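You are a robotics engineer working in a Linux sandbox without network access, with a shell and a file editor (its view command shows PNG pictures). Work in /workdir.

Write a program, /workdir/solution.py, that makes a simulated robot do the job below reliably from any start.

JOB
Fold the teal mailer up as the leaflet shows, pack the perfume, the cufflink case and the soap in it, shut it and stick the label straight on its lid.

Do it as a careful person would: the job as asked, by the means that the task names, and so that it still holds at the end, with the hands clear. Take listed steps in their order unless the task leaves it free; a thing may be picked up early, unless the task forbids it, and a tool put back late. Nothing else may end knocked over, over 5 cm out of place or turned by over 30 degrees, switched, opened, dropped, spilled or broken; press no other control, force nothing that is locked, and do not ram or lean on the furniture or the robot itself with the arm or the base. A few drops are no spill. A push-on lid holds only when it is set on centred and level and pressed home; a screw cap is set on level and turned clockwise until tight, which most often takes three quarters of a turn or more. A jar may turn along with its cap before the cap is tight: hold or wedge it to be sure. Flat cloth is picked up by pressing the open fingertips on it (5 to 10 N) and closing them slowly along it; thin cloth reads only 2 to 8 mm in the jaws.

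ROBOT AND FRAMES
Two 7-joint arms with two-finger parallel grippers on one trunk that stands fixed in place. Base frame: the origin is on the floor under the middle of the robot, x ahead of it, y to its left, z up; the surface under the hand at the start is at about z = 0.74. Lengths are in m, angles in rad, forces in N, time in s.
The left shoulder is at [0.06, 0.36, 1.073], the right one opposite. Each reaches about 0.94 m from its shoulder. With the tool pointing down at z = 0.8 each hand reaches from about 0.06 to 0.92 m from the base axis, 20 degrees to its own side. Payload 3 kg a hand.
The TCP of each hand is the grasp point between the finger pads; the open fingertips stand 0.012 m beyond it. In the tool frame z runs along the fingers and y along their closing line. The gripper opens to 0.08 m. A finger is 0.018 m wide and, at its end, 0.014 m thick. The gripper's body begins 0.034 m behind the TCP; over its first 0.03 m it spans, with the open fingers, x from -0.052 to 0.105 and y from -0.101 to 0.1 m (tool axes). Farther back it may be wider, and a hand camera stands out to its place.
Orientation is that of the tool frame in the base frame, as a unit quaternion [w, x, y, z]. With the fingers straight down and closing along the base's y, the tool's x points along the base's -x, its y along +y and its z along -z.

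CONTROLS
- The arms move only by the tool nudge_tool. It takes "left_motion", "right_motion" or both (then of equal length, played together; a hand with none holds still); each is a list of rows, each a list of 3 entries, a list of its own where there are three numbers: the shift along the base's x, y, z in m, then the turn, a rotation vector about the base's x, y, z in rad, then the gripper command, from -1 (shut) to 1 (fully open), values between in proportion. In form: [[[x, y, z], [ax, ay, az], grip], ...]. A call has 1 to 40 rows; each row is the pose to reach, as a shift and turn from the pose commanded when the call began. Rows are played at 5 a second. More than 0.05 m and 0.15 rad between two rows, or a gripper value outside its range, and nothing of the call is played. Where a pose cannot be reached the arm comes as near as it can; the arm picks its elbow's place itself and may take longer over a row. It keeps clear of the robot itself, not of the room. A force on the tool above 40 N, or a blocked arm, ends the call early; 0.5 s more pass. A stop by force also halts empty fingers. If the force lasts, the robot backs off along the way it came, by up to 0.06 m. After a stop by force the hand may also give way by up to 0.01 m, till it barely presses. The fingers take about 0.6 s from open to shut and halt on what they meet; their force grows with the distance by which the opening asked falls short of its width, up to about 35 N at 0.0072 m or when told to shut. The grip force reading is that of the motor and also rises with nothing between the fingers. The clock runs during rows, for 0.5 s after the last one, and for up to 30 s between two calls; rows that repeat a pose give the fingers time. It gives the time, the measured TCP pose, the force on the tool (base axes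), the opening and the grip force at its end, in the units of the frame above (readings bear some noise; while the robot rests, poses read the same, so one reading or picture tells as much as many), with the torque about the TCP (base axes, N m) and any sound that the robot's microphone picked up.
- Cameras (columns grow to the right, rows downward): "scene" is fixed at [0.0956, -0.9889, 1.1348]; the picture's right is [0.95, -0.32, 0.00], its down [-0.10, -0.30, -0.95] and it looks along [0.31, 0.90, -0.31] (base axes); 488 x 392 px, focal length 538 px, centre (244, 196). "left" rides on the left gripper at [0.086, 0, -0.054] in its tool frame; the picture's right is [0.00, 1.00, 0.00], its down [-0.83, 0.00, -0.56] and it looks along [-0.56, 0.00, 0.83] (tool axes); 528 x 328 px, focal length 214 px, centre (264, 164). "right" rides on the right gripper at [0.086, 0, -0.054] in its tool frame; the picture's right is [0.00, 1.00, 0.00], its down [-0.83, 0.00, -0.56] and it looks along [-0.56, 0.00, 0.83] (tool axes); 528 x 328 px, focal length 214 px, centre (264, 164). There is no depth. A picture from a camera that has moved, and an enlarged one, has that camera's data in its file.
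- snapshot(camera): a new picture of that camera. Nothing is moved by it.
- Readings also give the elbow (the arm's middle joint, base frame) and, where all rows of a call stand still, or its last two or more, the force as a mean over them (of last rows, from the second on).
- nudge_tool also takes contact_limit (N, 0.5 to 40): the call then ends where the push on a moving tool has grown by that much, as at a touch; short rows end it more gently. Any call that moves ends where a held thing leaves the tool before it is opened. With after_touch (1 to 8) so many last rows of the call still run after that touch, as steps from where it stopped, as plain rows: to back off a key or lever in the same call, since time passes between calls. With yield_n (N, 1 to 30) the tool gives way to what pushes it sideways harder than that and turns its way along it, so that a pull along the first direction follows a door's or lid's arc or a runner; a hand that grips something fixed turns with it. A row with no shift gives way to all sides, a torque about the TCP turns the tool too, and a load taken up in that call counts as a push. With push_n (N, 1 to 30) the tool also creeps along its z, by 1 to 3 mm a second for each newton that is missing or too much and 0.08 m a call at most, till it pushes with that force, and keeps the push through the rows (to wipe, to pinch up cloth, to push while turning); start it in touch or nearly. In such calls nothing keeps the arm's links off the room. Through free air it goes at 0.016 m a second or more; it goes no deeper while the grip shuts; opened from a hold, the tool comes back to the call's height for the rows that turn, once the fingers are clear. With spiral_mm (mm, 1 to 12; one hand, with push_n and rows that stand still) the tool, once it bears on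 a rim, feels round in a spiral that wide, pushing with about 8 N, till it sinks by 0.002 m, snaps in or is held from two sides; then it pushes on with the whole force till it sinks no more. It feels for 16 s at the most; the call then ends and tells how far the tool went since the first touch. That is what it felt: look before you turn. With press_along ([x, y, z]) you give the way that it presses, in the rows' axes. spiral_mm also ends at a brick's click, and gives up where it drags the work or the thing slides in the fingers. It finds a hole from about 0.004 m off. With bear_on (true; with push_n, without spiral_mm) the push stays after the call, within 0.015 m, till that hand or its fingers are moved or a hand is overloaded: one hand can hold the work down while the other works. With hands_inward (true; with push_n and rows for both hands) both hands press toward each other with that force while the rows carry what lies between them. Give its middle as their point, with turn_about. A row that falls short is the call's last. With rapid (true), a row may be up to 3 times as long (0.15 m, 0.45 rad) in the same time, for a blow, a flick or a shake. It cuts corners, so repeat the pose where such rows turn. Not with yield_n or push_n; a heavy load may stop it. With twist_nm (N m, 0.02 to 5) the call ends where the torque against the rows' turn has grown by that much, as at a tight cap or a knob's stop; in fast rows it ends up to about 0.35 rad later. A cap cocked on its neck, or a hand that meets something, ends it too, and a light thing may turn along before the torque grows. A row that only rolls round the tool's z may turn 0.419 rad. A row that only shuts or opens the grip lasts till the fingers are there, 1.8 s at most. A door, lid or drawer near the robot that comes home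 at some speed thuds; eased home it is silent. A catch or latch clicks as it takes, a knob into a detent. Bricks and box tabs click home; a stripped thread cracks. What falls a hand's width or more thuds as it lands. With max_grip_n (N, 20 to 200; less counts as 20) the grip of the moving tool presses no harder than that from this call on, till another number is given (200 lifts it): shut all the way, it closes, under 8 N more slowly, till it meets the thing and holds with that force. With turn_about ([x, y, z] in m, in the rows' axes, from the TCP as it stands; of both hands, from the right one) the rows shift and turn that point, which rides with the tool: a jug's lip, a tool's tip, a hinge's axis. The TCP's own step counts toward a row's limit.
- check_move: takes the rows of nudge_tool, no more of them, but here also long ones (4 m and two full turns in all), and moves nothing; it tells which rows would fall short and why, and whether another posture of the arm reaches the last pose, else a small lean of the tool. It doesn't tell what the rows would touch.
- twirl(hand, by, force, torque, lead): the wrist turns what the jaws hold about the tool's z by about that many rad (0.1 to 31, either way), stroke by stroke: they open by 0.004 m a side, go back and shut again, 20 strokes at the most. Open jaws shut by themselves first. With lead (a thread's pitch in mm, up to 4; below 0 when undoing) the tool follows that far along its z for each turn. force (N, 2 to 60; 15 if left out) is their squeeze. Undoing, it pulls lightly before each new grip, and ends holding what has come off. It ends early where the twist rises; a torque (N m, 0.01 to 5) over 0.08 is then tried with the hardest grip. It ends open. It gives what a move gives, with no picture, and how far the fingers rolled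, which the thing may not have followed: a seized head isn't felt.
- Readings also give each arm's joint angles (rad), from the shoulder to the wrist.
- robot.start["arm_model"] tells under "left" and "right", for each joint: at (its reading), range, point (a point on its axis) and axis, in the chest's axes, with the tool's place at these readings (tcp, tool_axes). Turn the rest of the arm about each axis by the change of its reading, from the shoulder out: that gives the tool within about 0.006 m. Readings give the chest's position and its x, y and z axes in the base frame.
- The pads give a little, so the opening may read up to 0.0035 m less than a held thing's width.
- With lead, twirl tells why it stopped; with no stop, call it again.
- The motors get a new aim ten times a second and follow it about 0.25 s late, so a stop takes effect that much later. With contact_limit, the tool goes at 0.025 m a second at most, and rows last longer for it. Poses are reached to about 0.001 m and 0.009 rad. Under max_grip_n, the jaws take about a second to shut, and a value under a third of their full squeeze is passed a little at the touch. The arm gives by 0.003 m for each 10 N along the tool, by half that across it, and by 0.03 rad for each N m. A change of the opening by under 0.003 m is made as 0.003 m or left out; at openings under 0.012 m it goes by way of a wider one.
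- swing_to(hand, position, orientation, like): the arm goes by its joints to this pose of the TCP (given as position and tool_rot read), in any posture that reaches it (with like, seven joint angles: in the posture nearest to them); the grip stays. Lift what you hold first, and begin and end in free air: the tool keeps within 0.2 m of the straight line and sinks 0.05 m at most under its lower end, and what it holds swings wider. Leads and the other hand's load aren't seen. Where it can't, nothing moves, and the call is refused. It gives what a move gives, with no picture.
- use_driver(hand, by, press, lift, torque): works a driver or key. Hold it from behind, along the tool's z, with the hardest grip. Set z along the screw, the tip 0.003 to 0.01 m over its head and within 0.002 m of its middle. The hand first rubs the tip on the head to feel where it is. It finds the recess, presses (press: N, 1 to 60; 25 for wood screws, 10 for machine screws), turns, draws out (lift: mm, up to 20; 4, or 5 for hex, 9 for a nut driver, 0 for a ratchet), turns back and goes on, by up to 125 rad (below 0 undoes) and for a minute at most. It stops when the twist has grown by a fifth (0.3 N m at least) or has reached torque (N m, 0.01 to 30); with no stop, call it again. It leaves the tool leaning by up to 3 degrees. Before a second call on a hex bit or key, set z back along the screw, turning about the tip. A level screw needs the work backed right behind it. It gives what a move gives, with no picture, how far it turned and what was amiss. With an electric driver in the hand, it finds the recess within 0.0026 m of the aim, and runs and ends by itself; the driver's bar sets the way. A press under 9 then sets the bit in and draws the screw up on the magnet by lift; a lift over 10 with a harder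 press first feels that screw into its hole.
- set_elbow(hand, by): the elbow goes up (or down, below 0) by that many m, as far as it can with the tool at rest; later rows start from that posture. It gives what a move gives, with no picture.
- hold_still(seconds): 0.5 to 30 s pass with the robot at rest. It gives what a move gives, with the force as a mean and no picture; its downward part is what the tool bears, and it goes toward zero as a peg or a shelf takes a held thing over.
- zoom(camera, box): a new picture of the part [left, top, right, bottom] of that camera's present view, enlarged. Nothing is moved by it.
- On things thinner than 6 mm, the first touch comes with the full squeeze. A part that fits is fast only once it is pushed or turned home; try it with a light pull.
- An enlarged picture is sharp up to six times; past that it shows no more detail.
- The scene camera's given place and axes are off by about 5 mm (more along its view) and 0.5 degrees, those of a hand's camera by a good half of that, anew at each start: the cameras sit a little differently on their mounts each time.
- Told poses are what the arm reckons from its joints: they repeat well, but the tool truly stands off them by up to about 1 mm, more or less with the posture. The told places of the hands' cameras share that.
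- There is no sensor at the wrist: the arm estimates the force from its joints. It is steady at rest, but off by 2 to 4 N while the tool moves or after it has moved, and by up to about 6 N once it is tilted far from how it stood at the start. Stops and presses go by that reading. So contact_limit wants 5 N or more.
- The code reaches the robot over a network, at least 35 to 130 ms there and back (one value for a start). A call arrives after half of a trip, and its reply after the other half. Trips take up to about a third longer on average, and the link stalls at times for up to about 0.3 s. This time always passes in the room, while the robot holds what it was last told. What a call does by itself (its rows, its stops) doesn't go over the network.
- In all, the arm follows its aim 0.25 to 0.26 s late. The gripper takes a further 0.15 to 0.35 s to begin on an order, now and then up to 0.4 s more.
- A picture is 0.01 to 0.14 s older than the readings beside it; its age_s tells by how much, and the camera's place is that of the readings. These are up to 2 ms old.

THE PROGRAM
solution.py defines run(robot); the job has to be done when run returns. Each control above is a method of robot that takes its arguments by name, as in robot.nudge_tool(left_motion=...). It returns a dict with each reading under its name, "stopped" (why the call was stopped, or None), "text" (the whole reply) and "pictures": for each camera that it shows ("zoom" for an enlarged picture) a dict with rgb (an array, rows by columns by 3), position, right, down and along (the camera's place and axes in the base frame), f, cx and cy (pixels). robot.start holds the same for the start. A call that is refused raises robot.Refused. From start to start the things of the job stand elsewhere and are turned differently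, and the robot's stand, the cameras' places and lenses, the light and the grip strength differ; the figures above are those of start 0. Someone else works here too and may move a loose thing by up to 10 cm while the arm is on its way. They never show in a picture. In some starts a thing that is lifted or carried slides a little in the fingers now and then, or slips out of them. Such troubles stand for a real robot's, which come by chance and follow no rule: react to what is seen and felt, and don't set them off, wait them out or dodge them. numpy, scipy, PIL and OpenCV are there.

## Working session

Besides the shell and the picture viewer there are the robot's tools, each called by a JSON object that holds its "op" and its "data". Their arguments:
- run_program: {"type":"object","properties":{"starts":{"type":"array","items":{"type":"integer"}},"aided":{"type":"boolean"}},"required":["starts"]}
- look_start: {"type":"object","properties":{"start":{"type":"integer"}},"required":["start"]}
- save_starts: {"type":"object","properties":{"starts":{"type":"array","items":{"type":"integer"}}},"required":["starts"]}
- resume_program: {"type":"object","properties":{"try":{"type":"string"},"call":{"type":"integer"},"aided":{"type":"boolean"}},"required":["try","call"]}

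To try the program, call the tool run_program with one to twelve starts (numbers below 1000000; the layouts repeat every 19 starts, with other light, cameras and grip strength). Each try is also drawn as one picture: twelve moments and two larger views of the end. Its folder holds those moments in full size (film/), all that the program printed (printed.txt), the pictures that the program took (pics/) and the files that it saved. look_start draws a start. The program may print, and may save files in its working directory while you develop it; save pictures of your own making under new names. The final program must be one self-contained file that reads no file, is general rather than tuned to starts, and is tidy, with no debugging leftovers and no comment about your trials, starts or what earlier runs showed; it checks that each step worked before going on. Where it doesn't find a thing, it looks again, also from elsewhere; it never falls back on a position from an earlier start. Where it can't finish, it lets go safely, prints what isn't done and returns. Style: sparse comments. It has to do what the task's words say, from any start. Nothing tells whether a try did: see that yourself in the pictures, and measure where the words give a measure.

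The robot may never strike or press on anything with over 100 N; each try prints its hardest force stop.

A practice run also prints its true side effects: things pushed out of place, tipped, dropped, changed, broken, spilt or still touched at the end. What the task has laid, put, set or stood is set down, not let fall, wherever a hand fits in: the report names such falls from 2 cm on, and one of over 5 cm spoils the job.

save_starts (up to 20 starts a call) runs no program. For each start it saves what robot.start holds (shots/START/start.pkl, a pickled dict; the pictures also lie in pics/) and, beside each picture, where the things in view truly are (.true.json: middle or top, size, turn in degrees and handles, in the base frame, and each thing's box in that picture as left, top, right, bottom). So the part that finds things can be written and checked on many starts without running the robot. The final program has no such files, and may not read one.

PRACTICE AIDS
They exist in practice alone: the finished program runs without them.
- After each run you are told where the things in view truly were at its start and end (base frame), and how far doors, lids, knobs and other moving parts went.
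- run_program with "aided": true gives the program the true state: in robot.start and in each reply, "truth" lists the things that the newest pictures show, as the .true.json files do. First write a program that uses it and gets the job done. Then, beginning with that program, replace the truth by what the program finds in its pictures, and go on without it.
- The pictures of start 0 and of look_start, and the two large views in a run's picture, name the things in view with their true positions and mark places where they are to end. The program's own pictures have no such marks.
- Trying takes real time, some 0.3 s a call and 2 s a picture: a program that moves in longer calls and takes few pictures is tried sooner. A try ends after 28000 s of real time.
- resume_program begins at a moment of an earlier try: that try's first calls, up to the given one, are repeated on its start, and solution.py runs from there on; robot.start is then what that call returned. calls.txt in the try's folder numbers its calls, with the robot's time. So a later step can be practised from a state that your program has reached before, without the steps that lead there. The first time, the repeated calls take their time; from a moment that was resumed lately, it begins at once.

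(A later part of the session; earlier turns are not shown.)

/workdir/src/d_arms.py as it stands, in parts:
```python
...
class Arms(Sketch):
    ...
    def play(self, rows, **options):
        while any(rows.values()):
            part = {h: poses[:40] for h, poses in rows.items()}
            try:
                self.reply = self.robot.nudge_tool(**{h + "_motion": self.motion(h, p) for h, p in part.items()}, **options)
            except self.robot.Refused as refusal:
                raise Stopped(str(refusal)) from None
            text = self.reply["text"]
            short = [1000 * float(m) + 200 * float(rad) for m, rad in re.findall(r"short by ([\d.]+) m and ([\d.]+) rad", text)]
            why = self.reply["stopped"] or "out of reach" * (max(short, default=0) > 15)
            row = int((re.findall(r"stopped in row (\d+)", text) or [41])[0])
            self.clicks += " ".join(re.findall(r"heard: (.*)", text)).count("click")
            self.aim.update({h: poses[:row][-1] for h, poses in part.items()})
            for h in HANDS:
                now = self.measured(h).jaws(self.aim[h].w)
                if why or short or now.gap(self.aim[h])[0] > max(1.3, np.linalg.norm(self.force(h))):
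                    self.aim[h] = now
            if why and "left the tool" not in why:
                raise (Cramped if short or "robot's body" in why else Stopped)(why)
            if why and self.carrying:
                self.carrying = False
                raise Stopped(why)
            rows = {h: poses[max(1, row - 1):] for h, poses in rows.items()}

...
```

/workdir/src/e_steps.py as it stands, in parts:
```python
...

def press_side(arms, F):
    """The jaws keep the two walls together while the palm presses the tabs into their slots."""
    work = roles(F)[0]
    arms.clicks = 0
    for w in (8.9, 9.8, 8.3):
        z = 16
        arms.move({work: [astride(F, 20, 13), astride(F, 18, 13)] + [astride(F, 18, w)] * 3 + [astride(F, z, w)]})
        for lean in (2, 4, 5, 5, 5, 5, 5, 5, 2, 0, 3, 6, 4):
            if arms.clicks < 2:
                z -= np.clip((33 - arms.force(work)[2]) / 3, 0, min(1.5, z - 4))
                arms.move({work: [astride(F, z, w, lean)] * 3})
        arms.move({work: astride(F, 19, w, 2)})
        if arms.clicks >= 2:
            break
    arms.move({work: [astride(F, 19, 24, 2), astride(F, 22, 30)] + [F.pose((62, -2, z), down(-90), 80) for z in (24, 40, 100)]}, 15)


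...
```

{"op": "run_program", "data": {"starts": [160,161,162,163,164,165,166,167,168,169], "aided": true}}

```text
start 160: the program ran to its end; ended at 688 s after 352 calls; force stops 1, the hardest at 40 N; side effects: none; picture: runs/105_start160/film.png
truly, at the start (base frame, m): teal mailer middle [0.363, -0.012, 0.741], turned -117.0 degrees; perfume middle [0.469, 0.311, 0.751], turned 180.0 degrees; teal mailer inside top [0.367, -0.014, 0.743], turned -117.0 degrees; cufflink case middle [0.588, 0.132, 0.75], turned -137.0 degrees; label middle [0.562, -0.42, 0.815], turned -88.0 degrees; teal mailer tuck flap middle [0.597, -0.13, 0.741], turned to -0.0 degrees (shut 90.0, open 0.0); leaflet middle [0.76, 0.195, 0.873], turned -98.0 degrees; label feeder middle [0.603, -0.419, 0.777], turned -88.0 degrees; teal mailer right lid wing middle [0.476, -0.184, 0.741], turned to 0.0 degrees (shut 90.0, open 0.0); teal mailer lid middle [0.521, -0.092, 0.741], turned to -0.0 degrees (shut 90.0, open 0.0); teal mailer left inner wall middle [0.448, 0.156, 0.741], turned to 0.0 degrees (shut 90.0, open 0.0); teal mailer right back ear middle [0.391, -0.153, 0.741], turned to 0.0 degrees (shut 90.0, open 0.0); teal mailer left lid wing middle [0.568, -0.001, 0.741], turned to 0.0 degrees (shut 90.0, open 0.0); teal mailer left wall top middle [0.433, 0.127, 0.741], turned to 0.0 degrees (shut 90.0, open 0.0); teal mailer back wall middle [0.443, -0.053, 0.741], turned to -0.0 degrees (shut 90.0, open 0.0); teal mailer left outer wall middle [0.418, 0.096, 0.741], turned to -0.0 degrees (shut 90.0, open 0.0)
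truly, at the end (base frame, m): teal mailer middle [0.467, 0.013, 0.741], turned -89.0 degrees; perfume middle [0.517, 0.386, 0.751], turned -180.0 degrees; teal mailer inside top [0.471, 0.013, 0.743], turned -89.0 degrees; cufflink case middle [0.618, 0.466, 0.75], turned -90.0 degrees; soap middle [0.417, 0.406, 0.749], turned 91.0 degrees; label middle [0.562, -0.42, 0.815], turned -88.0 degrees; teal mailer left lid wing middle [0.52, 0.116, 0.861], turned to 5.8 degrees (shut 90.0, open 0.0); teal mailer right lid wing middle [0.527, -0.088, 0.861], turned to 0.0 degrees (shut 90.0, open 0.0); teal mailer left wall top middle [0.465, 0.101, 0.803], turned to 78.1 degrees (shut 90.0, open 0.0); teal mailer right wall top middle [0.469, -0.075, 0.803], turned to 79.3 degrees (shut 90.0, open 0.0); teal mailer tuck flap middle [0.523, 0.014, 0.944], turned to -0.4 degrees (shut 90.0, open 0.0); teal mailer left outer wall middle [0.465, 0.104, 0.772], turned to 89.7 degrees (shut 90.0, open 0.0); teal mailer right outer wall middle [0.469, -0.078, 0.772], turned to 89.6 degrees (shut 90.0, open 0.0); teal mailer left inner wall middle [0.466, 0.097, 0.774], turned to 101.1 degrees (shut 90.0, open 0.0); teal mailer right inner wall middle [0.469, -0.071, 0.774], turned to 99.9 degrees (shut 90.0, open 0.0); teal mailer lid middle [0.525, 0.014, 0.86], turned to 1.5 degrees (shut 90.0, open 0.0)
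truly, parts that move: teal mailer tuck flap turns from 90 (shut) to 0 (open) degrees: -0 at the start, -1.7 to -0 on the way, -0.4 at the end; teal mailer right lid wing turns from 90 (shut) to 0 (open) degrees: 0 at the start, 0 to 0 on the way, 0 at the end; teal mailer lid turns from 90 (shut) to 0 (open) degrees: -0 at the start, -1.2 to 2.3 on the way, 1.5 at the end; teal mailer left inner wall turns from 90 (shut) to 0 (open) degrees: 0 at the start, 0 to 134.8 on the way, 101.1 at the end; teal mailer right back ear turns from 90 (shut) to 0 (open) degrees: 0 at the start, -20.2 to 90.2 on the way, 89.5 at the end; teal mailer left lid wing turns from 90 (shut) to 0 (open) degrees: 0 at the start, -14.6 to 54 on the way, 5.8 at the end; teal mailer left wall top turns from 90 (shut) to 0 (open) degrees: 0 at the start, 0 to 78.3 on the way, 78.1 at the end; teal mailer back wall turns from 90 (shut) to 0 (open) degrees: -0 at the start, -0 to 145.1 on the way, 90 at the end
13:right t=688

start 161: the program ran to its end; ended at 631 s after 317 calls; force stops 0; side effects: none; picture: runs/105_start161/film.png
truly, at the start (base frame, m): teal mailer middle [0.521, 0.024, 0.741], turned -122.0 degrees; perfume middle [0.691, 0.272, 0.751], turned 139.0 degrees; teal mailer inside top [0.525, 0.022, 0.743], turned -122.0 degrees; cufflink case middle [0.472, 0.348, 0.75], turned -145.0 degrees; soap middle [0.726, 0.109, 0.749], turned -31.0 degrees; label middle [0.534, -0.399, 0.815], turned -60.0 degrees; teal mailer right back ear middle [0.537, -0.119, 0.741], turned to 0.0 degrees (shut 90.0, open 0.0); teal mailer right lid wing middle [0.62, -0.156, 0.741], turned to 0.0 degrees (shut 90.0, open 0.0); teal mailer left inner wall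 middle [0.621, 0.185, 0.741], turned to 0.0 degrees (shut 90.0, open 0.0); teal mailer right outer wall middle [0.458, -0.079, 0.741], turned to -0.0 degrees (shut 90.0, open 0.0); teal mailer right wall top middle [0.44, -0.108, 0.741], turned to 0.0 degrees (shut 90.0, open 0.0); teal mailer back wall middle [0.598, -0.023, 0.741], turned to -0.0 degrees (shut 90.0, open 0.0); teal mailer lid middle [0.672, -0.069, 0.741], turned to -0.0 degrees (shut 90.0, open 0.0); teal mailer right inner wall middle [0.422, -0.136, 0.741], turned to 0.0 degrees (shut 90.0, open 0.0); teal mailer left wall top middle [0.603, 0.157, 0.741], turned to 0.0 degrees (shut 90.0, open 0.0); label feeder middle [0.569, -0.378, 0.777], turned -60.0 degrees
truly, at the end (base frame, m): teal mailer middle [0.499, 0.045, 0.741], turned -90.0 degrees; perfume middle [0.692, 0.358, 0.751], turned 180.0 degrees; teal mailer inside top [0.503, 0.045, 0.743], turned -90.0 degrees; cufflink case middle [0.472, 0.348, 0.75], turned -145.0 degrees; soap middle [0.573, 0.38, 0.749], turned -90.0 degrees; label middle [0.534, -0.399, 0.815], turned -60.0 degrees; teal mailer left lid wing middle [0.553, 0.147, 0.861], turned to 7.1 degrees (shut 90.0, open 0.0); teal mailer right lid wing middle [0.556, -0.057, 0.861], turned to 0.0 degrees (shut 90.0, open 0.0); teal mailer left wall top middle [0.499, 0.133, 0.803], turned to 78.3 degrees (shut 90.0, open 0.0); teal mailer right wall top middle [0.499, -0.043, 0.803], turned to 78.7 degrees (shut 90.0, open 0.0); teal mailer tuck flap middle [0.554, 0.045, 0.944], turned to -0.4 degrees (shut 90.0, open 0.0); teal mailer left outer wall middle [0.499, 0.136, 0.772], turned to 89.7 degrees (shut 90.0, open 0.0); teal mailer right outer wall middle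 [0.499, -0.046, 0.772], turned to 89.6 degrees (shut 90.0, open 0.0); teal mailer left inner wall middle [0.499, 0.129, 0.774], turned to 100.9 degrees (shut 90.0, open 0.0); teal mailer right inner wall middle [0.499, -0.039, 0.774], turned to 100.5 degrees (shut 90.0, open 0.0); teal mailer lid middle [0.556, 0.045, 0.86], turned to 1.5 degrees (shut 90.0, open 0.0)
truly, parts that move: teal mailer right back ear turns from 90 (shut) to 0 (open) degrees: 0 at the start, -17.2 to 90.1 on the way, 89.5 at the end; teal mailer right lid wing turns from 90 (shut) to 0 (open) degrees: 0 at the start, 0 to 0 on the way, 0 at the end; teal mailer left inner wall turns from 90 (shut) to 0 (open) degrees: 0 at the start, 0 to 133.5 on the way, 100.9 at the end; teal mailer right outer wall turns from 90 (shut) to 0 (open) degrees: -0 at the start, -0 to 90.5 on the way, 89.6 at the end; teal mailer right wall top turns from 90 (shut) to 0 (open) degrees: 0 at the start, -0.1 to 80.1 on the way, 78.7 at the end; teal mailer back wall turns from 90 (shut) to 0 (open) degrees: -0 at the start, -0 to 143.9 on the way, 90 at the end; teal mailer lid turns from 90 (shut) to 0 (open) degrees: -0 at the start, -0.7 to 1.9 on the way, 1.5 at the end; teal mailer right inner wall turns from 90 (shut) to 0 (open) degrees: 0 at the start, 0 to 130.4 on the way, 100.5 at the end
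13:right t=631

start 162: the program ran to its end; ended at 641 s after 315 calls; force stops 0; side effects: none; picture: runs/105_start162/film.png
truly, at the start (base frame, m): teal mailer middle [0.519, -0.127, 0.741], turned -106.0 degrees; perfume middle [0.67, 0.195, 0.751], turned -120.0 degrees; teal mailer inside top [0.523, -0.128, 0.743], turned -106.0 degrees; cufflink case middle [0.512, 0.173, 0.75], turned -55.0 degrees; soap middle [0.465, 0.291, 0.749], turned -179.0 degrees; label middle [0.64, -0.405, 0.815], turned -120.0 degrees; teal mailer right back ear middle [0.572, -0.261, 0.741], turned to 0.0 degrees (shut 90.0, open 0.0); teal mailer back wall middle [0.605, -0.152, 0.741], turned to -0.0 degrees (shut 90.0, open 0.0); teal mailer right outer wall middle [0.485, -0.243, 0.741], turned to -0.0 degrees (shut 90.0, open 0.0); teal mailer right lid wing middle [0.661, -0.275, 0.741], turned to 0.0 degrees (shut 90.0, open 0.0); teal mailer lid middle [0.689, -0.176, 0.741], turned to -0.0 degrees (shut 90.0, open 0.0); teal mailer right wall top middle [0.475, -0.276, 0.741], turned to 0.0 degrees (shut 90.0, open 0.0); teal mailer right inner wall middle [0.466, -0.308, 0.741], turned to 0.0 degrees (shut 90.0, open 0.0); teal mailer left back ear middle [0.635, -0.042, 0.741], turned to 0.0 degrees (shut 90.0, open 0.0); teal mailer right front ear middle [0.402, -0.211, 0.741], turned to -0.0 degrees (shut 90.0, open 0.0); teal mailer front wall middle [0.433, -0.102, 0.741], turned to 0.0 degrees (shut 90.0, open 0.0)
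truly, at the end (base frame, m): teal mailer middle [0.51, 0.0, 0.741], turned -90.0 degrees; perfume middle [0.7, 0.331, 0.751], turned 180.0 degrees; teal mailer inside top [0.514, 0.0, 0.743], turned -90.0 degrees; cufflink case middle [0.581, 0.35, 0.75], turned -90.0 degrees; soap middle [0.461, 0.371, 0.749], turned 90.0 degrees; label middle [0.64, -0.405, 0.815], turned -120.0 degrees; teal mailer left lid wing middle [0.567, 0.102, 0.861], turned to 4.9 degrees (shut 90.0, open 0.0); teal mailer right lid wing middle [0.568, -0.102, 0.861], turned to 0.0 degrees (shut 90.0, open 0.0); teal mailer left wall top middle [0.51, 0.088, 0.803], turned to 78.1 degrees (shut 90.0, open 0.0); teal mailer right wall top middle [0.51, -0.087, 0.804], turned to 73.0 degrees (shut 90.0, open 0.0); teal mailer tuck flap middle [0.568, 0.0, 0.944], turned to -0.3 degrees (shut 90.0, open 0.0); teal mailer left outer wall middle [0.51, 0.091, 0.772], turned to 89.7 degrees (shut 90.0, open 0.0); teal mailer right outer wall middle [0.51, -0.091, 0.772], turned to 89.8 degrees (shut 90.0, open 0.0); teal mailer right inner wall middle [0.51, -0.084, 0.774], turned to 106.0 degrees (shut 90.0, open 0.0); teal mailer left inner wall middle [0.51, 0.084, 0.774], turned to 101.1 degrees (shut 90.0, open 0.0); teal mailer lid middle [0.569, 0.0, 0.86], turned to 1.4 degrees (shut 90.0, open 0.0)
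truly, parts that move: teal mailer right back ear turns from 90 (shut) to 0 (open) degrees: 0 at the start, -19.2 to 90 on the way, 89.5 at the end; teal mailer back wall turns from 90 (shut) to 0 (open) degrees: -0 at the start, -0 to 144.7 on the way, 89.5 at the end; teal mailer right outer wall turns from 90 (shut) to 0 (open) degrees: -0 at the start, -0.1 to 90.4 on the way, 89.8 at the end; teal mailer right lid wing turns from 90 (shut) to 0 (open) degrees: 0 at the start, 0 to 0 on the way, 0 at the end; teal mailer lid turns from 90 (shut) to 0 (open) degrees: -0 at the start, -0.8 to 1.6 on the way, 1.4 at the end; teal mailer right wall top turns from 90 (shut) to 0 (open) degrees: 0 at the start, -0.1 to 78.2 on the way, 73 at the end; teal mailer right inner wall turns from 90 (shut) to 0 (open) degrees: 0 at the start, 0 to 106.7 on the way, 106 at the end; teal mailer left back ear turns from 90 (shut) to 0 (open) degrees: 0 at the start, -19.2 to 90.8 on the way, 89.5 at the end
13:right t=641

start 163: the program ran to its end; ended at 649 s after 338 calls; force stops 0; side effects: none; picture: runs/105_start163/film.png
truly, at the start (base frame, m): teal mailer middle [0.422, 0.006, 0.741], turned -109.0 degrees; perfume middle [0.517, 0.285, 0.751], turned 5.0 degrees; teal mailer inside top [0.426, 0.005, 0.743], turned -109.0 degrees; cufflink case middle [0.402, 0.272, 0.75], turned 68.0 degrees; soap middle [0.607, 0.198, 0.749], turned 39.0 degrees; label middle [0.443, -0.446, 0.815], turned -89.0 degrees; teal mailer left inner wall middle [0.485, 0.184, 0.741], turned to 0.0 degrees (shut 90.0, open 0.0); teal mailer left wall top middle [0.474, 0.153, 0.741], turned to 0.0 degrees (shut 90.0, open 0.0); teal mailer right lid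 wing middle [0.557, -0.149, 0.741], turned to 0.0 degrees (shut 90.0, open 0.0); teal mailer tuck flap middle [0.669, -0.08, 0.741], turned to -0.0 degrees (shut 90.0, open 0.0); leaflet middle [0.806, 0.211, 0.873], turned -91.0 degrees; teal mailer left outer wall middle [0.463, 0.121, 0.741], turned to -0.0 degrees (shut 90.0, open 0.0); teal mailer lid middle [0.59, -0.052, 0.741], turned to -0.0 degrees (shut 90.0, open 0.0); teal mailer left front ear middle [0.377, 0.143, 0.741], turned to -0.0 degrees (shut 90.0, open 0.0); teal mailer right back ear middle [0.468, -0.13, 0.741], turned to 0.0 degrees (shut 90.0, open 0.0); teal mailer left back ear middle [0.543, 0.084, 0.741], turned to 0.0 degrees (shut 90.0, open 0.0)
truly, at the end (base frame, m): teal mailer middle [0.51, 0.0, 0.741], turned -90.0 degrees; perfume middle [0.52, 0.366, 0.751], turned 1.0 degrees; teal mailer inside top [0.514, 0.0, 0.743], turned -90.0 degrees; cufflink case middle [0.423, 0.406, 0.75], turned 90.0 degrees; soap middle [0.6, 0.426, 0.749], turned 90.0 degrees; label middle [0.443, -0.446, 0.815], turned -89.0 degrees; teal mailer left lid wing middle [0.564, 0.101, 0.861], turned to 7.5 degrees (shut 90.0, open 0.0); teal mailer right lid wing middle [0.567, -0.103, 0.861], turned to 0.0 degrees (shut 90.0, open 0.0); teal mailer left wall top middle [0.51, 0.087, 0.803], turned to 78.9 degrees (shut 90.0, open 0.0); teal mailer right wall top middle [0.51, -0.088, 0.803], turned to 80.6 degrees (shut 90.0, open 0.0); teal mailer tuck flap middle [0.565, 0.0, 0.944], turned to -0.4 degrees (shut 90.0, open 0.0); teal mailer left outer wall middle [0.51, 0.091, 0.772], turned to 89.6 degrees (shut 90.0, open 0.0); teal mailer right outer wall middle [0.51, -0.091, 0.772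], turned to 89.6 degrees (shut 90.0, open 0.0); teal mailer left inner wall middle [0.51, 0.083, 0.774], turned to 100.3 degrees (shut 90.0, open 0.0); teal mailer right inner wall middle [0.51, -0.084, 0.774], turned to 98.7 degrees (shut 90.0, open 0.0); teal mailer lid middle [0.567, 0.0, 0.86], turned to 1.5 degrees (shut 90.0, open 0.0)
truly, parts that move: teal mailer left inner wall turns from 90 (shut) to 0 (open) degrees: 0 at the start, 0 to 136.2 on the way, 100.3 at the end; teal mailer left wall top turns from 90 (shut) to 0 (open) degrees: 0 at the start, 0 to 80.3 on the way, 78.9 at the end; teal mailer right lid wing turns from 90 (shut) to 0 (open) degrees: 0 at the start, 0 to 0 on the way, 0 at the end; teal mailer tuck flap turns from 90 (shut) to 0 (open) degrees: -0 at the start, -1 to -0 on the way, -0.4 at the end; teal mailer left outer wall turns from 90 (shut) to 0 (open) degrees: -0 at the start, -0 to 90.5 on the way, 89.6 at the end; teal mailer lid turns from 90 (shut) to 0 (open) degrees: -0 at the start, -0.6 to 2.3 on the way, 1.5 at the end; teal mailer left front ear turns from 90 (shut) to 0 (open) degrees: -0 at the start, -26 to 91.2 on the way, 89.5 at the end; teal mailer right back ear turns from 90 (shut) to 0 (open) degrees: 0 at the start, -18.5 to 90 on the way, 89.5 at the end
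13:right t=649

start 164: the program ran to its end; ended at 656 s after 337 calls; force stops 0; side effects: none; picture: runs/105_start164/film.png
truly, at the start (base frame, m): teal mailer middle [0.519, 0.013, 0.741], turned -117.0 degrees; perfume middle [0.721, 0.167, 0.751], turned 149.0 degrees; teal mailer inside top [0.523, 0.011, 0.743], turned -117.0 degrees; cufflink case middle [0.647, 0.266, 0.75], turned 118.0 degrees; soap middle [0.458, 0.368, 0.749], turned 159.0 degrees; label middle [0.664, -0.324, 0.815], turned -97.0 degrees; teal mailer right back ear middle [0.547, -0.128, 0.741], turned to 0.0 degrees (shut 90.0, open 0.0); teal mailer right inner wall middle [0.434, -0.155, 0.741], turned to 0.0 degrees (shut 90.0, open 0.0); teal mailer right wall top middle [0.449, -0.126, 0.741], turned to 0.0 degrees (shut 90.0, open 0.0); teal mailer right outer wall middle [0.464, -0.095, 0.741], turned to -0.0 degrees (shut 90.0, open 0.0); teal mailer right lid wing middle [0.633, -0.158, 0.741], turned to 0.0 degrees (shut 90.0, open 0.0); teal mailer left front ear middle [0.491, 0.154, 0.741], turned to -0.0 degrees (shut 90.0, open 0.0); teal mailer back wall middle [0.599, -0.027, 0.741], turned to -0.0 degrees (shut 90.0, open 0.0); teal mailer right front ear middle [0.389, -0.049, 0.741], turned to -0.0 degrees (shut 90.0, open 0.0); teal mailer left inner wall middle [0.604, 0.182, 0.741], turned to 0.0 degrees (shut 90.0, open 0.0); label feeder middle [0.705, -0.33, 0.777], turned -97.0 degrees
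truly, at the end (base frame, m): teal mailer middle [0.52, 0.05, 0.741], turned -90.0 degrees; perfume middle [0.641, 0.35, 0.751], turned -180.0 degrees; teal mailer inside top [0.524, 0.05, 0.743], turned -90.0 degrees; cufflink case middle [0.722, 0.29, 0.75], turned 90.0 degrees; soap middle [0.458, 0.368, 0.749], turned 159.0 degrees; label middle [0.664, -0.324, 0.815], turned -97.0 degrees; teal mailer left lid wing middle [0.575, 0.152, 0.861], turned to 6.2 degrees (shut 90.0, open 0.0); teal mailer right lid wing middle [0.577, -0.052, 0.861], turned to 0.0 degrees (shut 90.0, open 0.0); teal mailer left wall top middle [0.52, 0.138, 0.803], turned to 77.9 degrees (shut 90.0, open 0.0); teal mailer right wall top middle [0.52, -0.037, 0.803], turned to 80.4 degrees (shut 90.0, open 0.0); teal mailer tuck flap middle [0.575, 0.05, 0.944], turned to -0.2 degrees (shut 90.0, open 0.0); teal mailer left outer wall middle [0.52, 0.141, 0.772], turned to 89.7 degrees (shut 90.0, open 0.0); teal mailer right outer wall middle [0.52, -0.041, 0.772], turned to 89.6 degrees (shut 90.0, open 0.0); teal mailer left inner wall middle [0.52, 0.134, 0.774], turned to 101.2 degrees (shut 90.0, open 0.0); teal mailer right inner wall middle [0.52, -0.034, 0.774], turned to 98.8 degrees (shut 90.0, open 0.0); teal mailer left back ear middle [0.552, 0.138, 0.771], turned to 89.5 degrees (shut 90.0, open 0.0)
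truly, parts that move: teal mailer right back ear turns from 90 (shut) to 0 (open) degrees: 0 at the start, -18.3 to 91.2 on the way, 89.5 at the end; teal mailer right inner wall turns from 90 (shut) to 0 (open) degrees: 0 at the start, 0 to 109.4 on the way, 98.8 at the end; teal mailer right wall top turns from 90 (shut) to 0 (open) degrees: 0 at the start, -0.1 to 93 on the way, 80.4 at the end; teal mailer right outer wall turns from 90 (shut) to 0 (open) degrees: -0 at the start, -0 to 90.4 on the way, 89.6 at the end; teal mailer right lid wing turns from 90 (shut) to 0 (open) degrees: 0 at the start, 0 to 0 on the way, 0 at the end; teal mailer left front ear turns from 90 (shut) to 0 (open) degrees: -0 at the start, -21.1 to 92.3 on the way, 89.5 at the end; teal mailer back wall turns from 90 (shut) to 0 (open) degrees: -0 at the start, -0 to 144.4 on the way, 90 at the end; teal mailer right front ear turns from 90 (shut) to 0 (open) degrees: -0 at the start, -21.1 to 91.9 on the way, 89.5 at the end
13:right t=656

start 165: the program ran to its end; ended at 680 s after 354 calls; force stops 0; side effects: none; picture: runs/105_start165/film.png
truly, at the start (base frame, m): teal mailer middle [0.384, 0.047, 0.741], turned -105.0 degrees; perfume middle [0.35, 0.379, 0.751], turned -155.0 degrees; teal mailer inside top [0.387, 0.046, 0.743], turned -105.0 degrees; cufflink case middle [0.492, 0.363, 0.75], turned 98.0 degrees; soap middle [0.567, 0.214, 0.749], turned 152.0 degrees; label middle [0.528, -0.254, 0.815], turned -112.0 degrees; label feeder middle [0.567, -0.269, 0.777], turned -112.0 degrees; teal mailer left inner wall middle [0.434, 0.228, 0.741], turned to 0.0 degrees (shut 90.0, open 0.0); teal mailer tuck flap middle [0.636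, -0.023, 0.741], turned to -0.0 degrees (shut 90.0, open 0.0); teal mailer right lid wing middle [0.528, -0.099, 0.741], turned to 0.0 degrees (shut 90.0, open 0.0); teal mailer left wall top middle [0.425, 0.196, 0.741], turned to 0.0 degrees (shut 90.0, open 0.0); teal mailer lid middle [0.555, -0.001, 0.741], turned to -0.0 degrees (shut 90.0, open 0.0); teal mailer left outer wall middle [0.416, 0.164, 0.741], turned to -0.0 degrees (shut 90.0, open 0.0); teal mailer left back ear middle [0.499, 0.133, 0.741], turned to 0.0 degrees (shut 90.0, open 0.0); teal mailer left front ear middle [0.329, 0.18, 0.741], turned to -0.0 degrees (shut 90.0, open 0.0); teal mailer right back ear middle [0.438, -0.086, 0.741], turned to 0.0 degrees (shut 90.0, open 0.0)
truly, at the end (base frame, m): teal mailer middle [0.444, 0.131, 0.741], turned -90.0 degrees; perfume middle [0.417, 0.43, 0.751], turned -180.0 degrees; teal mailer inside top [0.448, 0.131, 0.743], turned -90.0 degrees; cufflink case middle [0.516, 0.435, 0.75], turned 98.0 degrees; soap middle [0.617, 0.451, 0.749], turned 90.0 degrees; label middle [0.528, -0.254, 0.815], turned -112.0 degrees; teal mailer left lid wing middle [0.499, 0.233, 0.861], turned to 4.4 degrees (shut 90.0, open 0.0); teal mailer right lid wing middle [0.502, 0.029, 0.861], turned to 0.0 degrees (shut 90.0, open 0.0); teal mailer left wall top middle [0.443, 0.218, 0.803], turned to 79.0 degrees (shut 90.0, open 0.0); teal mailer right wall top middle [0.444, 0.043, 0.803], turned to 78.3 degrees (shut 90.0, open 0.0); teal mailer tuck flap middle [0.499, 0.131, 0.944], turned to -0.3 degrees (shut 90.0, open 0.0); teal mailer left outer wall middle [0.443, 0.222, 0.772], turned to 89.6 degrees (shut 90.0, open 0.0); teal mailer right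 outer wall middle [0.444, 0.04, 0.772], turned to 89.7 degrees (shut 90.0, open 0.0); teal mailer left inner wall middle [0.443, 0.214, 0.774], turned to 100.3 degrees (shut 90.0, open 0.0); teal mailer right inner wall middle [0.444, 0.047, 0.774], turned to 100.9 degrees (shut 90.0, open 0.0); teal mailer lid middle [0.501, 0.131, 0.86], turned to 1.5 degrees (shut 90.0, open 0.0)
truly, parts that move: teal mailer left inner wall turns from 90 (shut) to 0 (open) degrees: 0 at the start, 0 to 136.9 on the way, 100.3 at the end; teal mailer tuck flap turns from 90 (shut) to 0 (open) degrees: -0 at the start, -1.2 to -0 on the way, -0.3 at the end; teal mailer right lid wing turns from 90 (shut) to 0 (open) degrees: 0 at the start, 0 to 0 on the way, 0 at the end; teal mailer left wall top turns from 90 (shut) to 0 (open) degrees: 0 at the start, 0 to 80.3 on the way, 79 at the end; teal mailer lid turns from 90 (shut) to 0 (open) degrees: -0 at the start, -0.8 to 2.4 on the way, 1.5 at the end; teal mailer left outer wall turns from 90 (shut) to 0 (open) degrees: -0 at the start, -0 to 90.5 on the way, 89.6 at the end; teal mailer left back ear turns from 90 (shut) to 0 (open) degrees: 0 at the start, -19.3 to 91.2 on the way, 89.5 at the end; teal mailer left front ear turns from 90 (shut) to 0 (open) degrees: -0 at the start, -27.9 to 90.1 on the way, 89.5 at the end
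13:right t=680

start 166: the program ran to its end; ended at 686 s after 347 calls; force stops 0; side effects: none; picture: runs/105_start166/film.png
truly, at the start (base frame, m): teal mailer middle [0.436, -0.068, 0.741], turned -176.0 degrees; perfume middle [0.524, 0.227, 0.751], turned 131.0 degrees; teal mailer inside top [0.437, -0.072, 0.743], turned -176.0 degrees; cufflink case middle [0.607, 0.119, 0.75], turned -32.0 degrees; soap middle [0.415, 0.246, 0.749], turned 44.0 degrees; label middle [0.608, -0.464, 0.815], turned -65.0 degrees; teal mailer left lid wing middle [0.552, -0.238, 0.741], turned to 0.0 degrees (shut 90.0, open 0.0); teal mailer tuck flap middle [0.457, -0.329, 0.741], turned to -0.0 degrees (shut 90.0, open 0.0); label feeder middle [0.645, -0.446, 0.777], turned -65.0 degrees; teal mailer lid middle [0.45, -0.245, 0.741], turned to -0.0 degrees (shut 90.0, open 0.0); teal mailer left back ear middle [0.556, -0.147, 0.741], turned to 0.0 degrees (shut 90.0, open 0.0); teal mailer back wall middle [0.443, -0.158, 0.741], turned to -0.0 degrees (shut 90.0, open 0.0); leaflet middle [0.838, 0.185, 0.873], turned -92.0 degrees; teal mailer right lid wing middle [0.348, -0.254, 0.741], turned to 0.0 degrees (shut 90.0, open 0.0); teal mailer left outer wall middle [0.557, -0.059, 0.741], turned to -0.0 degrees (shut 90.0, open 0.0); teal mailer left wall top middle [0.591, -0.056, 0.741], turned to 0.0 degrees (shut 90.0, open 0.0)
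truly, at the end (base frame, m): teal mailer middle [0.509, -0.005, 0.741], turned -89.0 degrees; perfume middle [0.589, 0.345, 0.751], turned 180.0 degrees; teal mailer inside top [0.513, -0.005, 0.743], turned -89.0 degrees; cufflink case middle [0.509, 0.405, 0.75], turned -92.0 degrees; soap middle [0.428, 0.345, 0.749], turned 90.0 degrees; label middle [0.608, -0.464, 0.815], turned -65.0 degrees; teal mailer left lid wing middle [0.564, 0.098, 0.861], turned to 6.3 degrees (shut 90.0, open 0.0); teal mailer right lid wing middle [0.568, -0.106, 0.861], turned to 0.1 degrees (shut 90.0, open 0.0); teal mailer left wall top middle [0.508, 0.083, 0.803], turned to 78.1 degrees (shut 90.0, open 0.0); teal mailer right wall top middle [0.51, -0.092, 0.803], turned to 78.4 degrees (shut 90.0, open 0.0); teal mailer tuck flap middle [0.565, -0.004, 0.944], turned to -0.4 degrees (shut 90.0, open 0.0); teal mailer left outer wall middle [0.508, 0.086, 0.772], turned to 89.7 degrees (shut 90.0, open 0.0); teal mailer right outer wall middle [0.51, -0.096, 0.772], turned to 89.7 degrees (shut 90.0, open 0.0); teal mailer left inner wall middle [0.508, 0.079, 0.774], turned to 101.0 degrees (shut 90.0, open 0.0); teal mailer right inner wall middle [0.51, -0.088, 0.774], turned to 100.8 degrees (shut 90.0, open 0.0); teal mailer lid middle [0.567, -0.004, 0.86], turned to 1.5 degrees (shut 90.0, open 0.0)
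truly, parts that move: teal mailer left lid wing turns from 90 (shut) to 0 (open) degrees: 0 at the start, -14.9 to 53.9 on the way, 6.3 at the end; teal mailer tuck flap turns from 90 (shut) to 0 (open) degrees: -0 at the start, -0.5 to -0 on the way, -0.4 at the end; teal mailer lid turns from 90 (shut) to 0 (open) degrees: -0 at the start, -1 to 2.3 on the way, 1.5 at the end; teal mailer left back ear turns from 90 (shut) to 0 (open) degrees: 0 at the start, -18.3 to 91.3 on the way, 89.5 at the end; teal mailer back wall turns from 90 (shut) to 0 (open) degrees: -0 at the start, -0 to 144.4 on the way, 89.8 at the end; teal mailer right lid wing turns from 90 (shut) to 0 (open) degrees: 0 at the start, 0 to 0.1 on the way, 0.1 at the end; teal mailer left outer wall turns from 90 (shut) to 0 (open) degrees: -0 at the start, -0 to 90.5 on the way, 89.7 at the end; teal mailer left wall top turns from 90 (shut) to 0 (open) degrees: 0 at the start, -0.1 to 78.4 on the way, 78.1 at the end
13:right t=686

start 167: the program ran to its end; ended at 743 s after 359 calls; force stops 0; side effects: none; picture: runs/105_start167/film.png
truly, at the start (base frame, m): teal mailer middle [0.372, -0.081, 0.741], turned -110.0 degrees; perfume middle [0.607, 0.147, 0.751], turned -85.0 degrees; teal mailer inside top [0.376, -0.082, 0.743], turned -110.0 degrees; cufflink case middle [0.476, 0.359, 0.75], turned -166.0 degrees; soap middle [0.422, 0.212, 0.749], turned 13.0 degrees; label middle [0.619, -0.403, 0.815], turned -89.0 degrees; teal mailer lid middle [0.539, -0.141, 0.741], turned to -0.0 degrees (shut 90.0, open 0.0); teal mailer right lid wing middle [0.505, -0.238, 0.741], turned to 0.0 degrees (shut 90.0, open 0.0); teal mailer tuck flap middle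 [0.618, -0.17, 0.741], turned to -0.0 degrees (shut 90.0, open 0.0); teal mailer back wall middle [0.456, -0.111, 0.741], turned to -0.0 degrees (shut 90.0, open 0.0); teal mailer right back ear middle [0.416, -0.218, 0.741], turned to 0.0 degrees (shut 90.0, open 0.0); teal mailer left lid wing middle [0.574, -0.046, 0.741], turned to 0.0 degrees (shut 90.0, open 0.0); teal mailer left back ear middle [0.494, -0.004, 0.741], turned to 0.0 degrees (shut 90.0, open 0.0); label feeder middle [0.66, -0.402, 0.777], turned -89.0 degrees; teal mailer right outer wall middle [0.33, -0.195, 0.741], turned to -0.0 degrees (shut 90.0, open 0.0); teal mailer right wall top middle [0.319, -0.227, 0.741], turned to 0.0 degrees (shut 90.0, open 0.0)
truly, at the end (base frame, m): teal mailer middle [0.508, -0.005, 0.741], turned -90.0 degrees; perfume middle [0.691, 0.39, 0.751], turned 0.0 degrees; teal mailer inside top [0.512, -0.005, 0.743], turned -90.0 degrees; cufflink case middle [0.476, 0.359, 0.75], turned -166.0 degrees; soap middle [0.589, 0.351, 0.749], turned -91.0 degrees; label middle [0.619, -0.403, 0.815], turned -89.0 degrees; teal mailer left lid wing middle [0.564, 0.097, 0.861], turned to 6.9 degrees (shut 90.0, open 0.0); teal mailer right lid wing middle [0.566, -0.107, 0.861], turned to -0.0 degrees (shut 90.0, open 0.0); teal mailer left wall top middle [0.508, 0.083, 0.803], turned to 78.1 degrees (shut 90.0, open 0.0); teal mailer right wall top middle [0.508, -0.092, 0.804], turned to 73.0 degrees (shut 90.0, open 0.0); teal mailer tuck flap middle [0.564, -0.005, 0.944], turned to -0.2 degrees (shut 90.0, open 0.0); teal mailer left outer wall middle [0.508, 0.086, 0.772], turned to 89.7 degrees (shut 90.0, open 0.0); teal mailer right outer wall middle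 [0.508, -0.095, 0.772], turned to 89.8 degrees (shut 90.0, open 0.0); teal mailer left inner wall middle [0.508, 0.079, 0.774], turned to 101.1 degrees (shut 90.0, open 0.0); teal mailer right inner wall middle [0.508, -0.088, 0.774], turned to 106.0 degrees (shut 90.0, open 0.0); teal mailer lid middle [0.566, -0.005, 0.86], turned to 1.4 degrees (shut 90.0, open 0.0)
truly, parts that move: teal mailer lid turns from 90 (shut) to 0 (open) degrees: -0 at the start, -0.7 to 2 on the way, 1.4 at the end; teal mailer right lid wing turns from 90 (shut) to 0 (open) degrees: 0 at the start, 0 to 0 on the way, -0 at the end; teal mailer tuck flap turns from 90 (shut) to 0 (open) degrees: -0 at the start, -0.9 to 0.3 on the way, -0.2 at the end; teal mailer back wall turns from 90 (shut) to 0 (open) degrees: -0 at the start, -0 to 144.7 on the way, 89.8 at the end; teal mailer right back ear turns from 90 (shut) to 0 (open) degrees: 0 at the start, -19.2 to 90.1 on the way, 89.6 at the end; teal mailer left lid wing turns from 90 (shut) to 0 (open) degrees: 0 at the start, -14 to 53 on the way, 6.9 at the end; teal mailer left back ear turns from 90 (shut) to 0 (open) degrees: 0 at the start, -19.2 to 92.3 on the way, 89.5 at the end; teal mailer right outer wall turns from 90 (shut) to 0 (open) degrees: -0 at the start, -0.1 to 90.4 on the way, 89.8 at the end
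13:right t=743

start 168: the program ran to its end; ended at 776 s after 389 calls; force stops 0; side effects: none; picture: runs/105_start168/film.png
truly, at the start (base frame, m): teal mailer middle [0.472, -0.152, 0.741], turned 128.0 degrees; perfume middle [0.422, 0.263, 0.751], turned -171.0 degrees; teal mailer inside top [0.469, -0.154, 0.743], turned 128.0 degrees; cufflink case middle [0.503, 0.171, 0.75], turned -146.0 degrees; soap middle [0.33, 0.169, 0.749], turned 2.0 degrees; label middle [0.401, -0.466, 0.815], turned -124.0 degrees; teal mailer left back ear middle [0.473, -0.295, 0.741], turned to 0.0 degrees (shut 90.0, open 0.0); teal mailer left outer wall middle [0.547, -0.247, 0.741], turned to -0.0 degrees (shut 90.0, open 0.0); teal mailer left wall top middle [0.568, -0.274, 0.741], turned to 0.0 degrees (shut 90.0, open 0.0); teal mailer left inner wall middle [0.588, -0.3, 0.741], turned to 0.0 degrees (shut 90.0, open 0.0); teal mailer left lid wing middle [0.394, -0.342, 0.741], turned to 0.0 degrees (shut 90.0, open 0.0); teal mailer back wall middle [0.401, -0.207, 0.741], turned to -0.0 degrees (shut 90.0, open 0.0); label feeder middle [0.435, -0.489, 0.777], turned -124.0 degrees; teal mailer lid middle [0.332, -0.261, 0.741], turned to -0.0 degrees (shut 90.0, open 0.0); teal mailer left front ear middle [0.611, -0.187, 0.741], turned to -0.0 degrees (shut 90.0, open 0.0); leaflet middle [0.789, 0.122, 0.873], turned -88.0 degrees
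truly, at the end (base frame, m): teal mailer middle [0.502, -0.001, 0.741], turned -88.0 degrees; perfume middle [0.435, 0.366, 0.751], turned 180.0 degrees; teal mailer inside top [0.506, -0.001, 0.743], turned -88.0 degrees; cufflink case middle [0.577, 0.346, 0.75], turned -90.0 degrees; soap middle [0.416, 0.468, 0.749], turned -90.0 degrees; label middle [0.401, -0.466, 0.815], turned -124.0 degrees; teal mailer left lid wing middle [0.554, 0.102, 0.861], turned to 6.8 degrees (shut 90.0, open 0.0); teal mailer right lid wing middle [0.563, -0.102, 0.861], turned to 0.1 degrees (shut 90.0, open 0.0); teal mailer left wall top middle [0.499, 0.086, 0.803], turned to 78.6 degrees (shut 90.0, open 0.0); teal mailer right wall top middle [0.505, -0.089, 0.803], turned to 82.0 degrees (shut 90.0, open 0.0); teal mailer tuck flap middle [0.558, 0.0, 0.944], turned to -0.2 degrees (shut 90.0, open 0.0); teal mailer left outer wall middle [0.499, 0.089, 0.772], turned to 89.7 degrees (shut 90.0, open 0.0); teal mailer right outer wall middle [0.505, -0.092, 0.772], turned to 89.6 degrees (shut 90.0, open 0.0); teal mailer left inner wall middle [0.5, 0.082, 0.774], turned to 100.6 degrees (shut 90.0, open 0.0); teal mailer right inner wall middle [0.505, -0.085, 0.773], turned to 97.3 degrees (shut 90.0, open 0.0); teal mailer lid middle [0.56, 0.0, 0.86], turned to 1.5 degrees (shut 90.0, open 0.0)
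truly, parts that move: teal mailer left back ear turns from 90 (shut) to 0 (open) degrees: 0 at the start, -15.9 to 90.1 on the way, 89.5 at the end; teal mailer left outer wall turns from 90 (shut) to 0 (open) degrees: -0 at the start, -0 to 90.5 on the way, 89.7 at the end; teal mailer left wall top turns from 90 (shut) to 0 (open) degrees: 0 at the start, 0 to 80 on the way, 78.6 at the end; teal mailer left inner wall turns from 90 (shut) to 0 (open) degrees: 0 at the start, 0 to 135.4 on the way, 100.6 at the end; teal mailer left lid wing turns from 90 (shut) to 0 (open) degrees: 0 at the start, -13.7 to 53.8 on the way, 6.8 at the end; teal mailer back wall turns from 90 (shut) to 0 (open) degrees: -0 at the start, -0 to 143.4 on the way, 89.7 at the end; teal mailer lid turns from 90 (shut) to 0 (open) degrees: -0 at the start, -0.3 to 1.7 on the way, 1.5 at the end; teal mailer left front ear turns from 90 (shut) to 0 (open) degrees: -0 at the start, -27.9 to 90 on the way, 89.5 at the end
13:right t=776

start 169: the program ran to its end; ended at 649 s after 329 calls; force stops 0; side effects: none; picture: runs/105_start169/film.png
truly, at the start (base frame, m): teal mailer middle [0.374, -0.132, 0.741], turned -91.0 degrees; perfume middle [0.437, 0.256, 0.751], turned -125.0 degrees; teal mailer inside top [0.378, -0.132, 0.743], turned -91.0 degrees; cufflink case middle [0.491, 0.057, 0.75], turned -160.0 degrees; soap middle [0.342, 0.14, 0.749], turned 169.0 degrees; label middle [0.559, -0.413, 0.815], turned -62.0 degrees; label feeder middle [0.595, -0.394, 0.777], turned -62.0 degrees; leaflet middle [0.759, 0.108, 0.873], turned -82.0 degrees; teal mailer right lid wing middle [0.551, -0.237, 0.741], turned to 0.0 degrees (shut 90.0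, open 0.0); teal mailer right back ear middle [0.46, -0.247, 0.741], turned to 0.0 degrees (shut 90.0, open 0.0); teal mailer lid middle [0.551, -0.135, 0.741], turned to -0.0 degrees (shut 90.0, open 0.0); teal mailer tuck flap middle [0.636, -0.136, 0.741], turned to -0.0 degrees (shut 90.0, open 0.0); teal mailer left inner wall middle [0.377, 0.056, 0.741], turned to 0.0 degrees (shut 90.0, open 0.0); teal mailer left back ear middle [0.464, -0.02, 0.741], turned to 0.0 degrees (shut 90.0, open 0.0); teal mailer left lid wing middle [0.554, -0.033, 0.741], turned to 0.0 degrees (shut 90.0, open 0.0); teal mailer back wall middle [0.464, -0.133, 0.741], turned to -0.0 degrees (shut 90.0, open 0.0)
truly, at the end (base frame, m): teal mailer middle [0.505, 0.021, 0.741], turned -90.0 degrees; perfume middle [0.436, 0.398, 0.751], turned -180.0 degrees; teal mailer inside top [0.509, 0.021, 0.743], turned -90.0 degrees; cufflink case middle [0.656, 0.437, 0.75], turned 90.0 degrees; soap middle [0.557, 0.398, 0.749], turned 90.0 degrees; label middle [0.559, -0.413, 0.815], turned -62.0 degrees; teal mailer left lid wing middle [0.561, 0.122, 0.861], turned to 6.6 degrees (shut 90.0, open 0.0); teal mailer right lid wing middle [0.563, -0.082, 0.861], turned to 0.0 degrees (shut 90.0, open 0.0); teal mailer right wall top middle [0.504, -0.067, 0.803], turned to 77.3 degrees (shut 90.0, open 0.0); teal mailer left wall top middle [0.505, 0.108, 0.803], turned to 78.6 degrees (shut 90.0, open 0.0); teal mailer tuck flap middle [0.562, 0.02, 0.944], turned to -0.1 degrees (shut 90.0, open 0.0); teal mailer right outer wall middle [0.504, -0.07, 0.772], turned to 89.7 degrees (shut 90.0, open 0.0); teal mailer left outer wall middle [0.505, 0.112, 0.772], turned to 89.7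 degrees (shut 90.0, open 0.0); teal mailer right inner wall middle [0.504, -0.063, 0.774], turned to 101.9 degrees (shut 90.0, open 0.0); teal mailer left inner wall middle [0.505, 0.105, 0.774], turned to 100.6 degrees (shut 90.0, open 0.0); teal mailer lid middle [0.564, 0.02, 0.86], turned to 1.4 degrees (shut 90.0, open 0.0)
truly, parts that move: teal mailer right lid wing turns from 90 (shut) to 0 (open) degrees: 0 at the start, 0 to 0 on the way, 0 at the end; teal mailer right back ear turns from 90 (shut) to 0 (open) degrees: 0 at the start, -19 to 90 on the way, 89.5 at the end; teal mailer lid turns from 90 (shut) to 0 (open) degrees: -0 at the start, -0.4 to 2.6 on the way, 1.4 at the end; teal mailer tuck flap turns from 90 (shut) to 0 (open) degrees: -0 at the start, -0.9 to 0.5 on the way, -0.1 at the end; teal mailer left inner wall turns from 90 (shut) to 0 (open) degrees: 0 at the start, 0 to 135.1 on the way, 100.6 at the end; teal mailer left back ear turns from 90 (shut) to 0 (open) degrees: 0 at the start, -19 to 91.3 on the way, 89.5 at the end; teal mailer left lid wing turns from 90 (shut) to 0 (open) degrees: 0 at the start, -13.6 to 53.7 on the way, 6.6 at the end; teal mailer back wall turns from 90 (shut) to 0 (open) degrees: -0 at the start, -0 to 144.7 on the way, 89.5 at the end
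13:right t=649
```

```bash
cd /workdir; for d in runs/105_*; do echo "${d:9}: $(sed -n '/unit 10/,$p' $d/log.txt | grep -E '!!|unit' | sed -E 's/.*unit (1[0-3]).*/|U\1/; s/^([0-9]+) [0-9]+s ([a-z_+0-9]+).*!! (.{0,34}).*/\2:\3;/; s/ +!! //' | tr '\n' ' ' | sed 's/stopped in row/r/g; s/heard: //g; s/press_side/ps/g; s/Stopped FAULT press/FAULT/g' | cut -c1-520)"; done; sed -n '/unit 13/,$p' runs/105_start167/log.txt | grep -v mailer_views | cut -c1-170
```

```text
start160: |U10 FAULT ps+10:click, click; |U11 |U12 |U13 lock_side+24:r 6 (right hand): the; FAULT ps+10:click, click; 
start161: |U10 FAULT ps+10:click, click; |U11 |U12 |U13 lock_side+24:r 6 (right hand): the; lock_side+26:r 2 (right hand): the; ps+3:r 5 (right hand): the; FAULT ps+10:click, click; 
start162: |U10 FAULT lock_side+25:r 3 (left hand): the ; lock_side+26:r 2 (left hand): the ; ps+10:click, click; |U11 |U12 |U13 lock_side+24:r 6 (right hand): the; ps+3:r 2 (right hand): the; FAULT 
start163: |U10 FAULT ps+10:click, click; |U11 |U12 |U13 FAULT ps+10:click, click; 
start164: |U10 FAULT lock_side+24:r 6 (left hand): the ; lock_side+26:r 2 (left hand): the ; ps+10:click, click; |U11 |U12 |U13 lock_side+25:r 4 (right hand): the; FAULT ps+10:click, click; 
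start165: |U10 FAULT lock_side+24:r 6 (left hand): the ; lock_side+26:r 2 (left hand): the ; ps+6:r 6 (left hand): the ; ps+10:click, click; |U11 |U12 |U13 lock_side+24:r 6 (right hand): the; FAULT withdraw+11:r 1 (right hand): the; ps+10:r 3 (right hand): the; ps+10:click, click; 
start166: |U10 FAULT lock_side+24:r 6 (left hand): the ; ps+6:r 1 (left hand): the ; ps+10:r 3 (left hand): the ; ps+10:click, click; |U11 |U12 |U13 lock_side+24:r 6 (right hand): the; FAULT ps+10:click, click; 
start167: |U10 FAULT lock_side+24:r 6 (left hand): the ; ps+10:click, click; |U11 |U12 |U13 FAULT 
start168: |U10 FAULT ps+6:r 6 (left hand): the ; ps+10:click, click; |U11 |U12 |U13 FAULT ps+10:click, click; 
start169: |U10 FAULT lock_side+24:r 6 (left hand): the ; lock_side+26:r 2 (left hand): the ; ps+10:click, click; |U11 |U12 |U13 ps+3:r 4 (right hand): the; FAULT 
#### unit 13 right call 255
256 544s lock_side+12   
257 547s swing_to   
258 548s lock_side+14   ROW=50 RIW=29 
259 552s lock_side+15   RBE=89 ROW=88 RWT=12 RIW=40 RFE=89 
260 554s lock_side+16   mailer=511,-4,741,-90,0 ROW=90 RWT=50 RIW=63 
261 556s free_wall+3   RWT=52 
262 559s lock_side+20   RWT=54 
263 563s lock_side+21   RIW=61 
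264 564s lock_side+23 lF=1,7,5  mailer=511,-6,742,-90,1 
265 567s lock_side+24 lF=1,6,4  mailer=512,-8,742,-90,0 RWT=92 RIW=68 
266 568s lock_side+25   mailer=510,-6,741,-90,0 BW=90 
267 570s lock_side+26 rF=-1,5,10  RIW=72 
268 571s press_side+3 rF=-3,4,15  RWT=91 
  !! Stopped FAULT press
269 574s withdraw+11 rF=-3,3,15  
270 579s withdraw+11   mailer=512,-2,741,-87,0 RBE=86 ROW=51 RWT=52 RIW=43 RFE=87 
  >look 512,-2,-87 share=0.76 ov=0.84 cpu=1.4 err=0.4,0.4,-0.3 RIW:54/43
280 595s pinch_wall+3   
281 598s pinch_wall+5   
282 599s pinch_wall+6 lF=-2,2,10  mailer=510,-6,742,-90,0 
  >look 510,-5,-90 share=0.91 ov=0.90 cpu=0.2 err=0.1,0.9,-0.2
288 608s lock_side+12 lF=-2,3,10  
289 611s swing_to lF=-1,2,9  
290 612s lock_side+14 lF=-2,2,10  
291 616s lock_side+15 lF=-1,2,9  RBE=89 ROW=89 RFE=90 
292 618s lock_side+16 lF=-1,2,9  RWT=65 RIW=50 
293 621s free_wall+3   mailer=510,1,741,-90,0 ROW=83 RWT=69 RIW=52 
294 624s lock_side+20   mailer=510,3,741,-90,0 ROW=81 RWT=67 RIW=54 
295 628s lock_side+21   LID=2 
296 629s lock_side+23   mailer=510,-1,742,-90,0 ROW=85 
297 631s lock_side+24 rF=-2,1,7  mailer=510,-4,741,-90,0 ROW=90 RWT=88 RIW=75 
298 633s lock_side+25 rF=-2,1,8  RWT=86 RIW=79 
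299 634s lock_side+26 rF=-4,6,15  RWT=88 RIW=77 
300 636s press_side+6 rF=-7,3,27  RWT=85 RIW=80 
301 637s press_side+10 rF=-6,4,28  RWT=82 RIW=84 
302 638s press_side+10 rF=-7,2,32  
303 640s press_side+10 rF=-7,1,33  
304 641s press_side+10 rF=-7,1,33  
305 642s press_side+10 rF=-7,1,33  RIW=86 
306 644s press_side+10 rF=-7,1,33  RWT=80 
307 645s press_side+10 rF=-7,1,33  
308 646s press_side+10 rF=-7,1,33  
309 647s press_side+10 rF=-7,2,29  RIW=88 
310 648s press_side+10 rF=-7,2,31  RWT=78 RIW=91 
311 650s press_side+10 rF=-5,0,31  
312 651s press_side+10 rF=-5,2,31  RIW=92 
313 652s press_side+10 rF=-6,1,30  RWT=75 
314 653s press_side+11   RWT=69 RIW=109 
315 655s press_side+6 rF=-3,-1,8  mailer=509,-6,741,-90,0 RIW=104 
316 656s press_side+10 rF=-3,0,13  
317 658s press_side+10 rF=-4,-1,14  
318 659s press_side+10 rF=-6,-3,21  RIW=106 
319 660s press_side+10 rF=-5,-4,20  
320 661s press_side+10 rF=-7,-5,25  
321 662s press_side+10 rF=-8,-5,30  
322 664s press_side+10 rF=-10,-6,32  
323 665s press_side+10 rF=-9,-6,33  
324 666s press_side+10 rF=-5,-3,34  
325 667s press_side+10 rF=-8,-6,33  mailer=510,-6,744,-90,2 RWT=71 
326 668s press_side+10 rF=-7,-5,33  mailer=510,-6,741,-90,0 
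327 670s press_side+10 rF=-6,-5,33  RWT=69 
328 671s press_side+10 rF=-6,-6,34  
329 672s press_side+11   mailer=508,-5,741,-90,0 RIW=108 
330 674s press_side+6 rF=-6,-1,10  
331 675s press_side+10 rF=-5,-0,12  RIW=110 
332 676s press_side+10 rF=-6,-1,15  
333 678s press_side+10 rF=-5,-3,20  
334 679s press_side+10 rF=-8,-4,24  
335 681s press_side+10 rF=-8,-4,24  
336 682s press_side+10 rF=-8,-4,28  
337 683s press_side+10 rF=-11,-6,33  
338 684s press_side+10 rF=-10,-6,34  
339 686s press_side+10 rF=-9,-4,33  mailer=509,-5,743,-90,1 
340 687s press_side+10 rF=-7,-6,35  mailer=509,-5,746,-90,3 
341 688s press_side+10 rF=-6,-4,33  mailer=510,-4,742,-90,0 
342 689s press_side+10 rF=-7,-6,32  
343 690s press_side+10 rF=-5,-4,33  
344 692s press_side+11   mailer=508,-4,741,-90,0 RWT=72 
345 695s press_side+14   RIW=106 
346 698s lock_side+28   
347 707s lock_side+30   
348 716s lock_side+30   
349 724s lock_side+30   
350 731s lock_side+30   
  >look 508,-4,-90 share=0.82 ov=0.86 cpu=0.7 err=-0.0,1.2,-0.2 RBE:80/90 RWT:79/73
```

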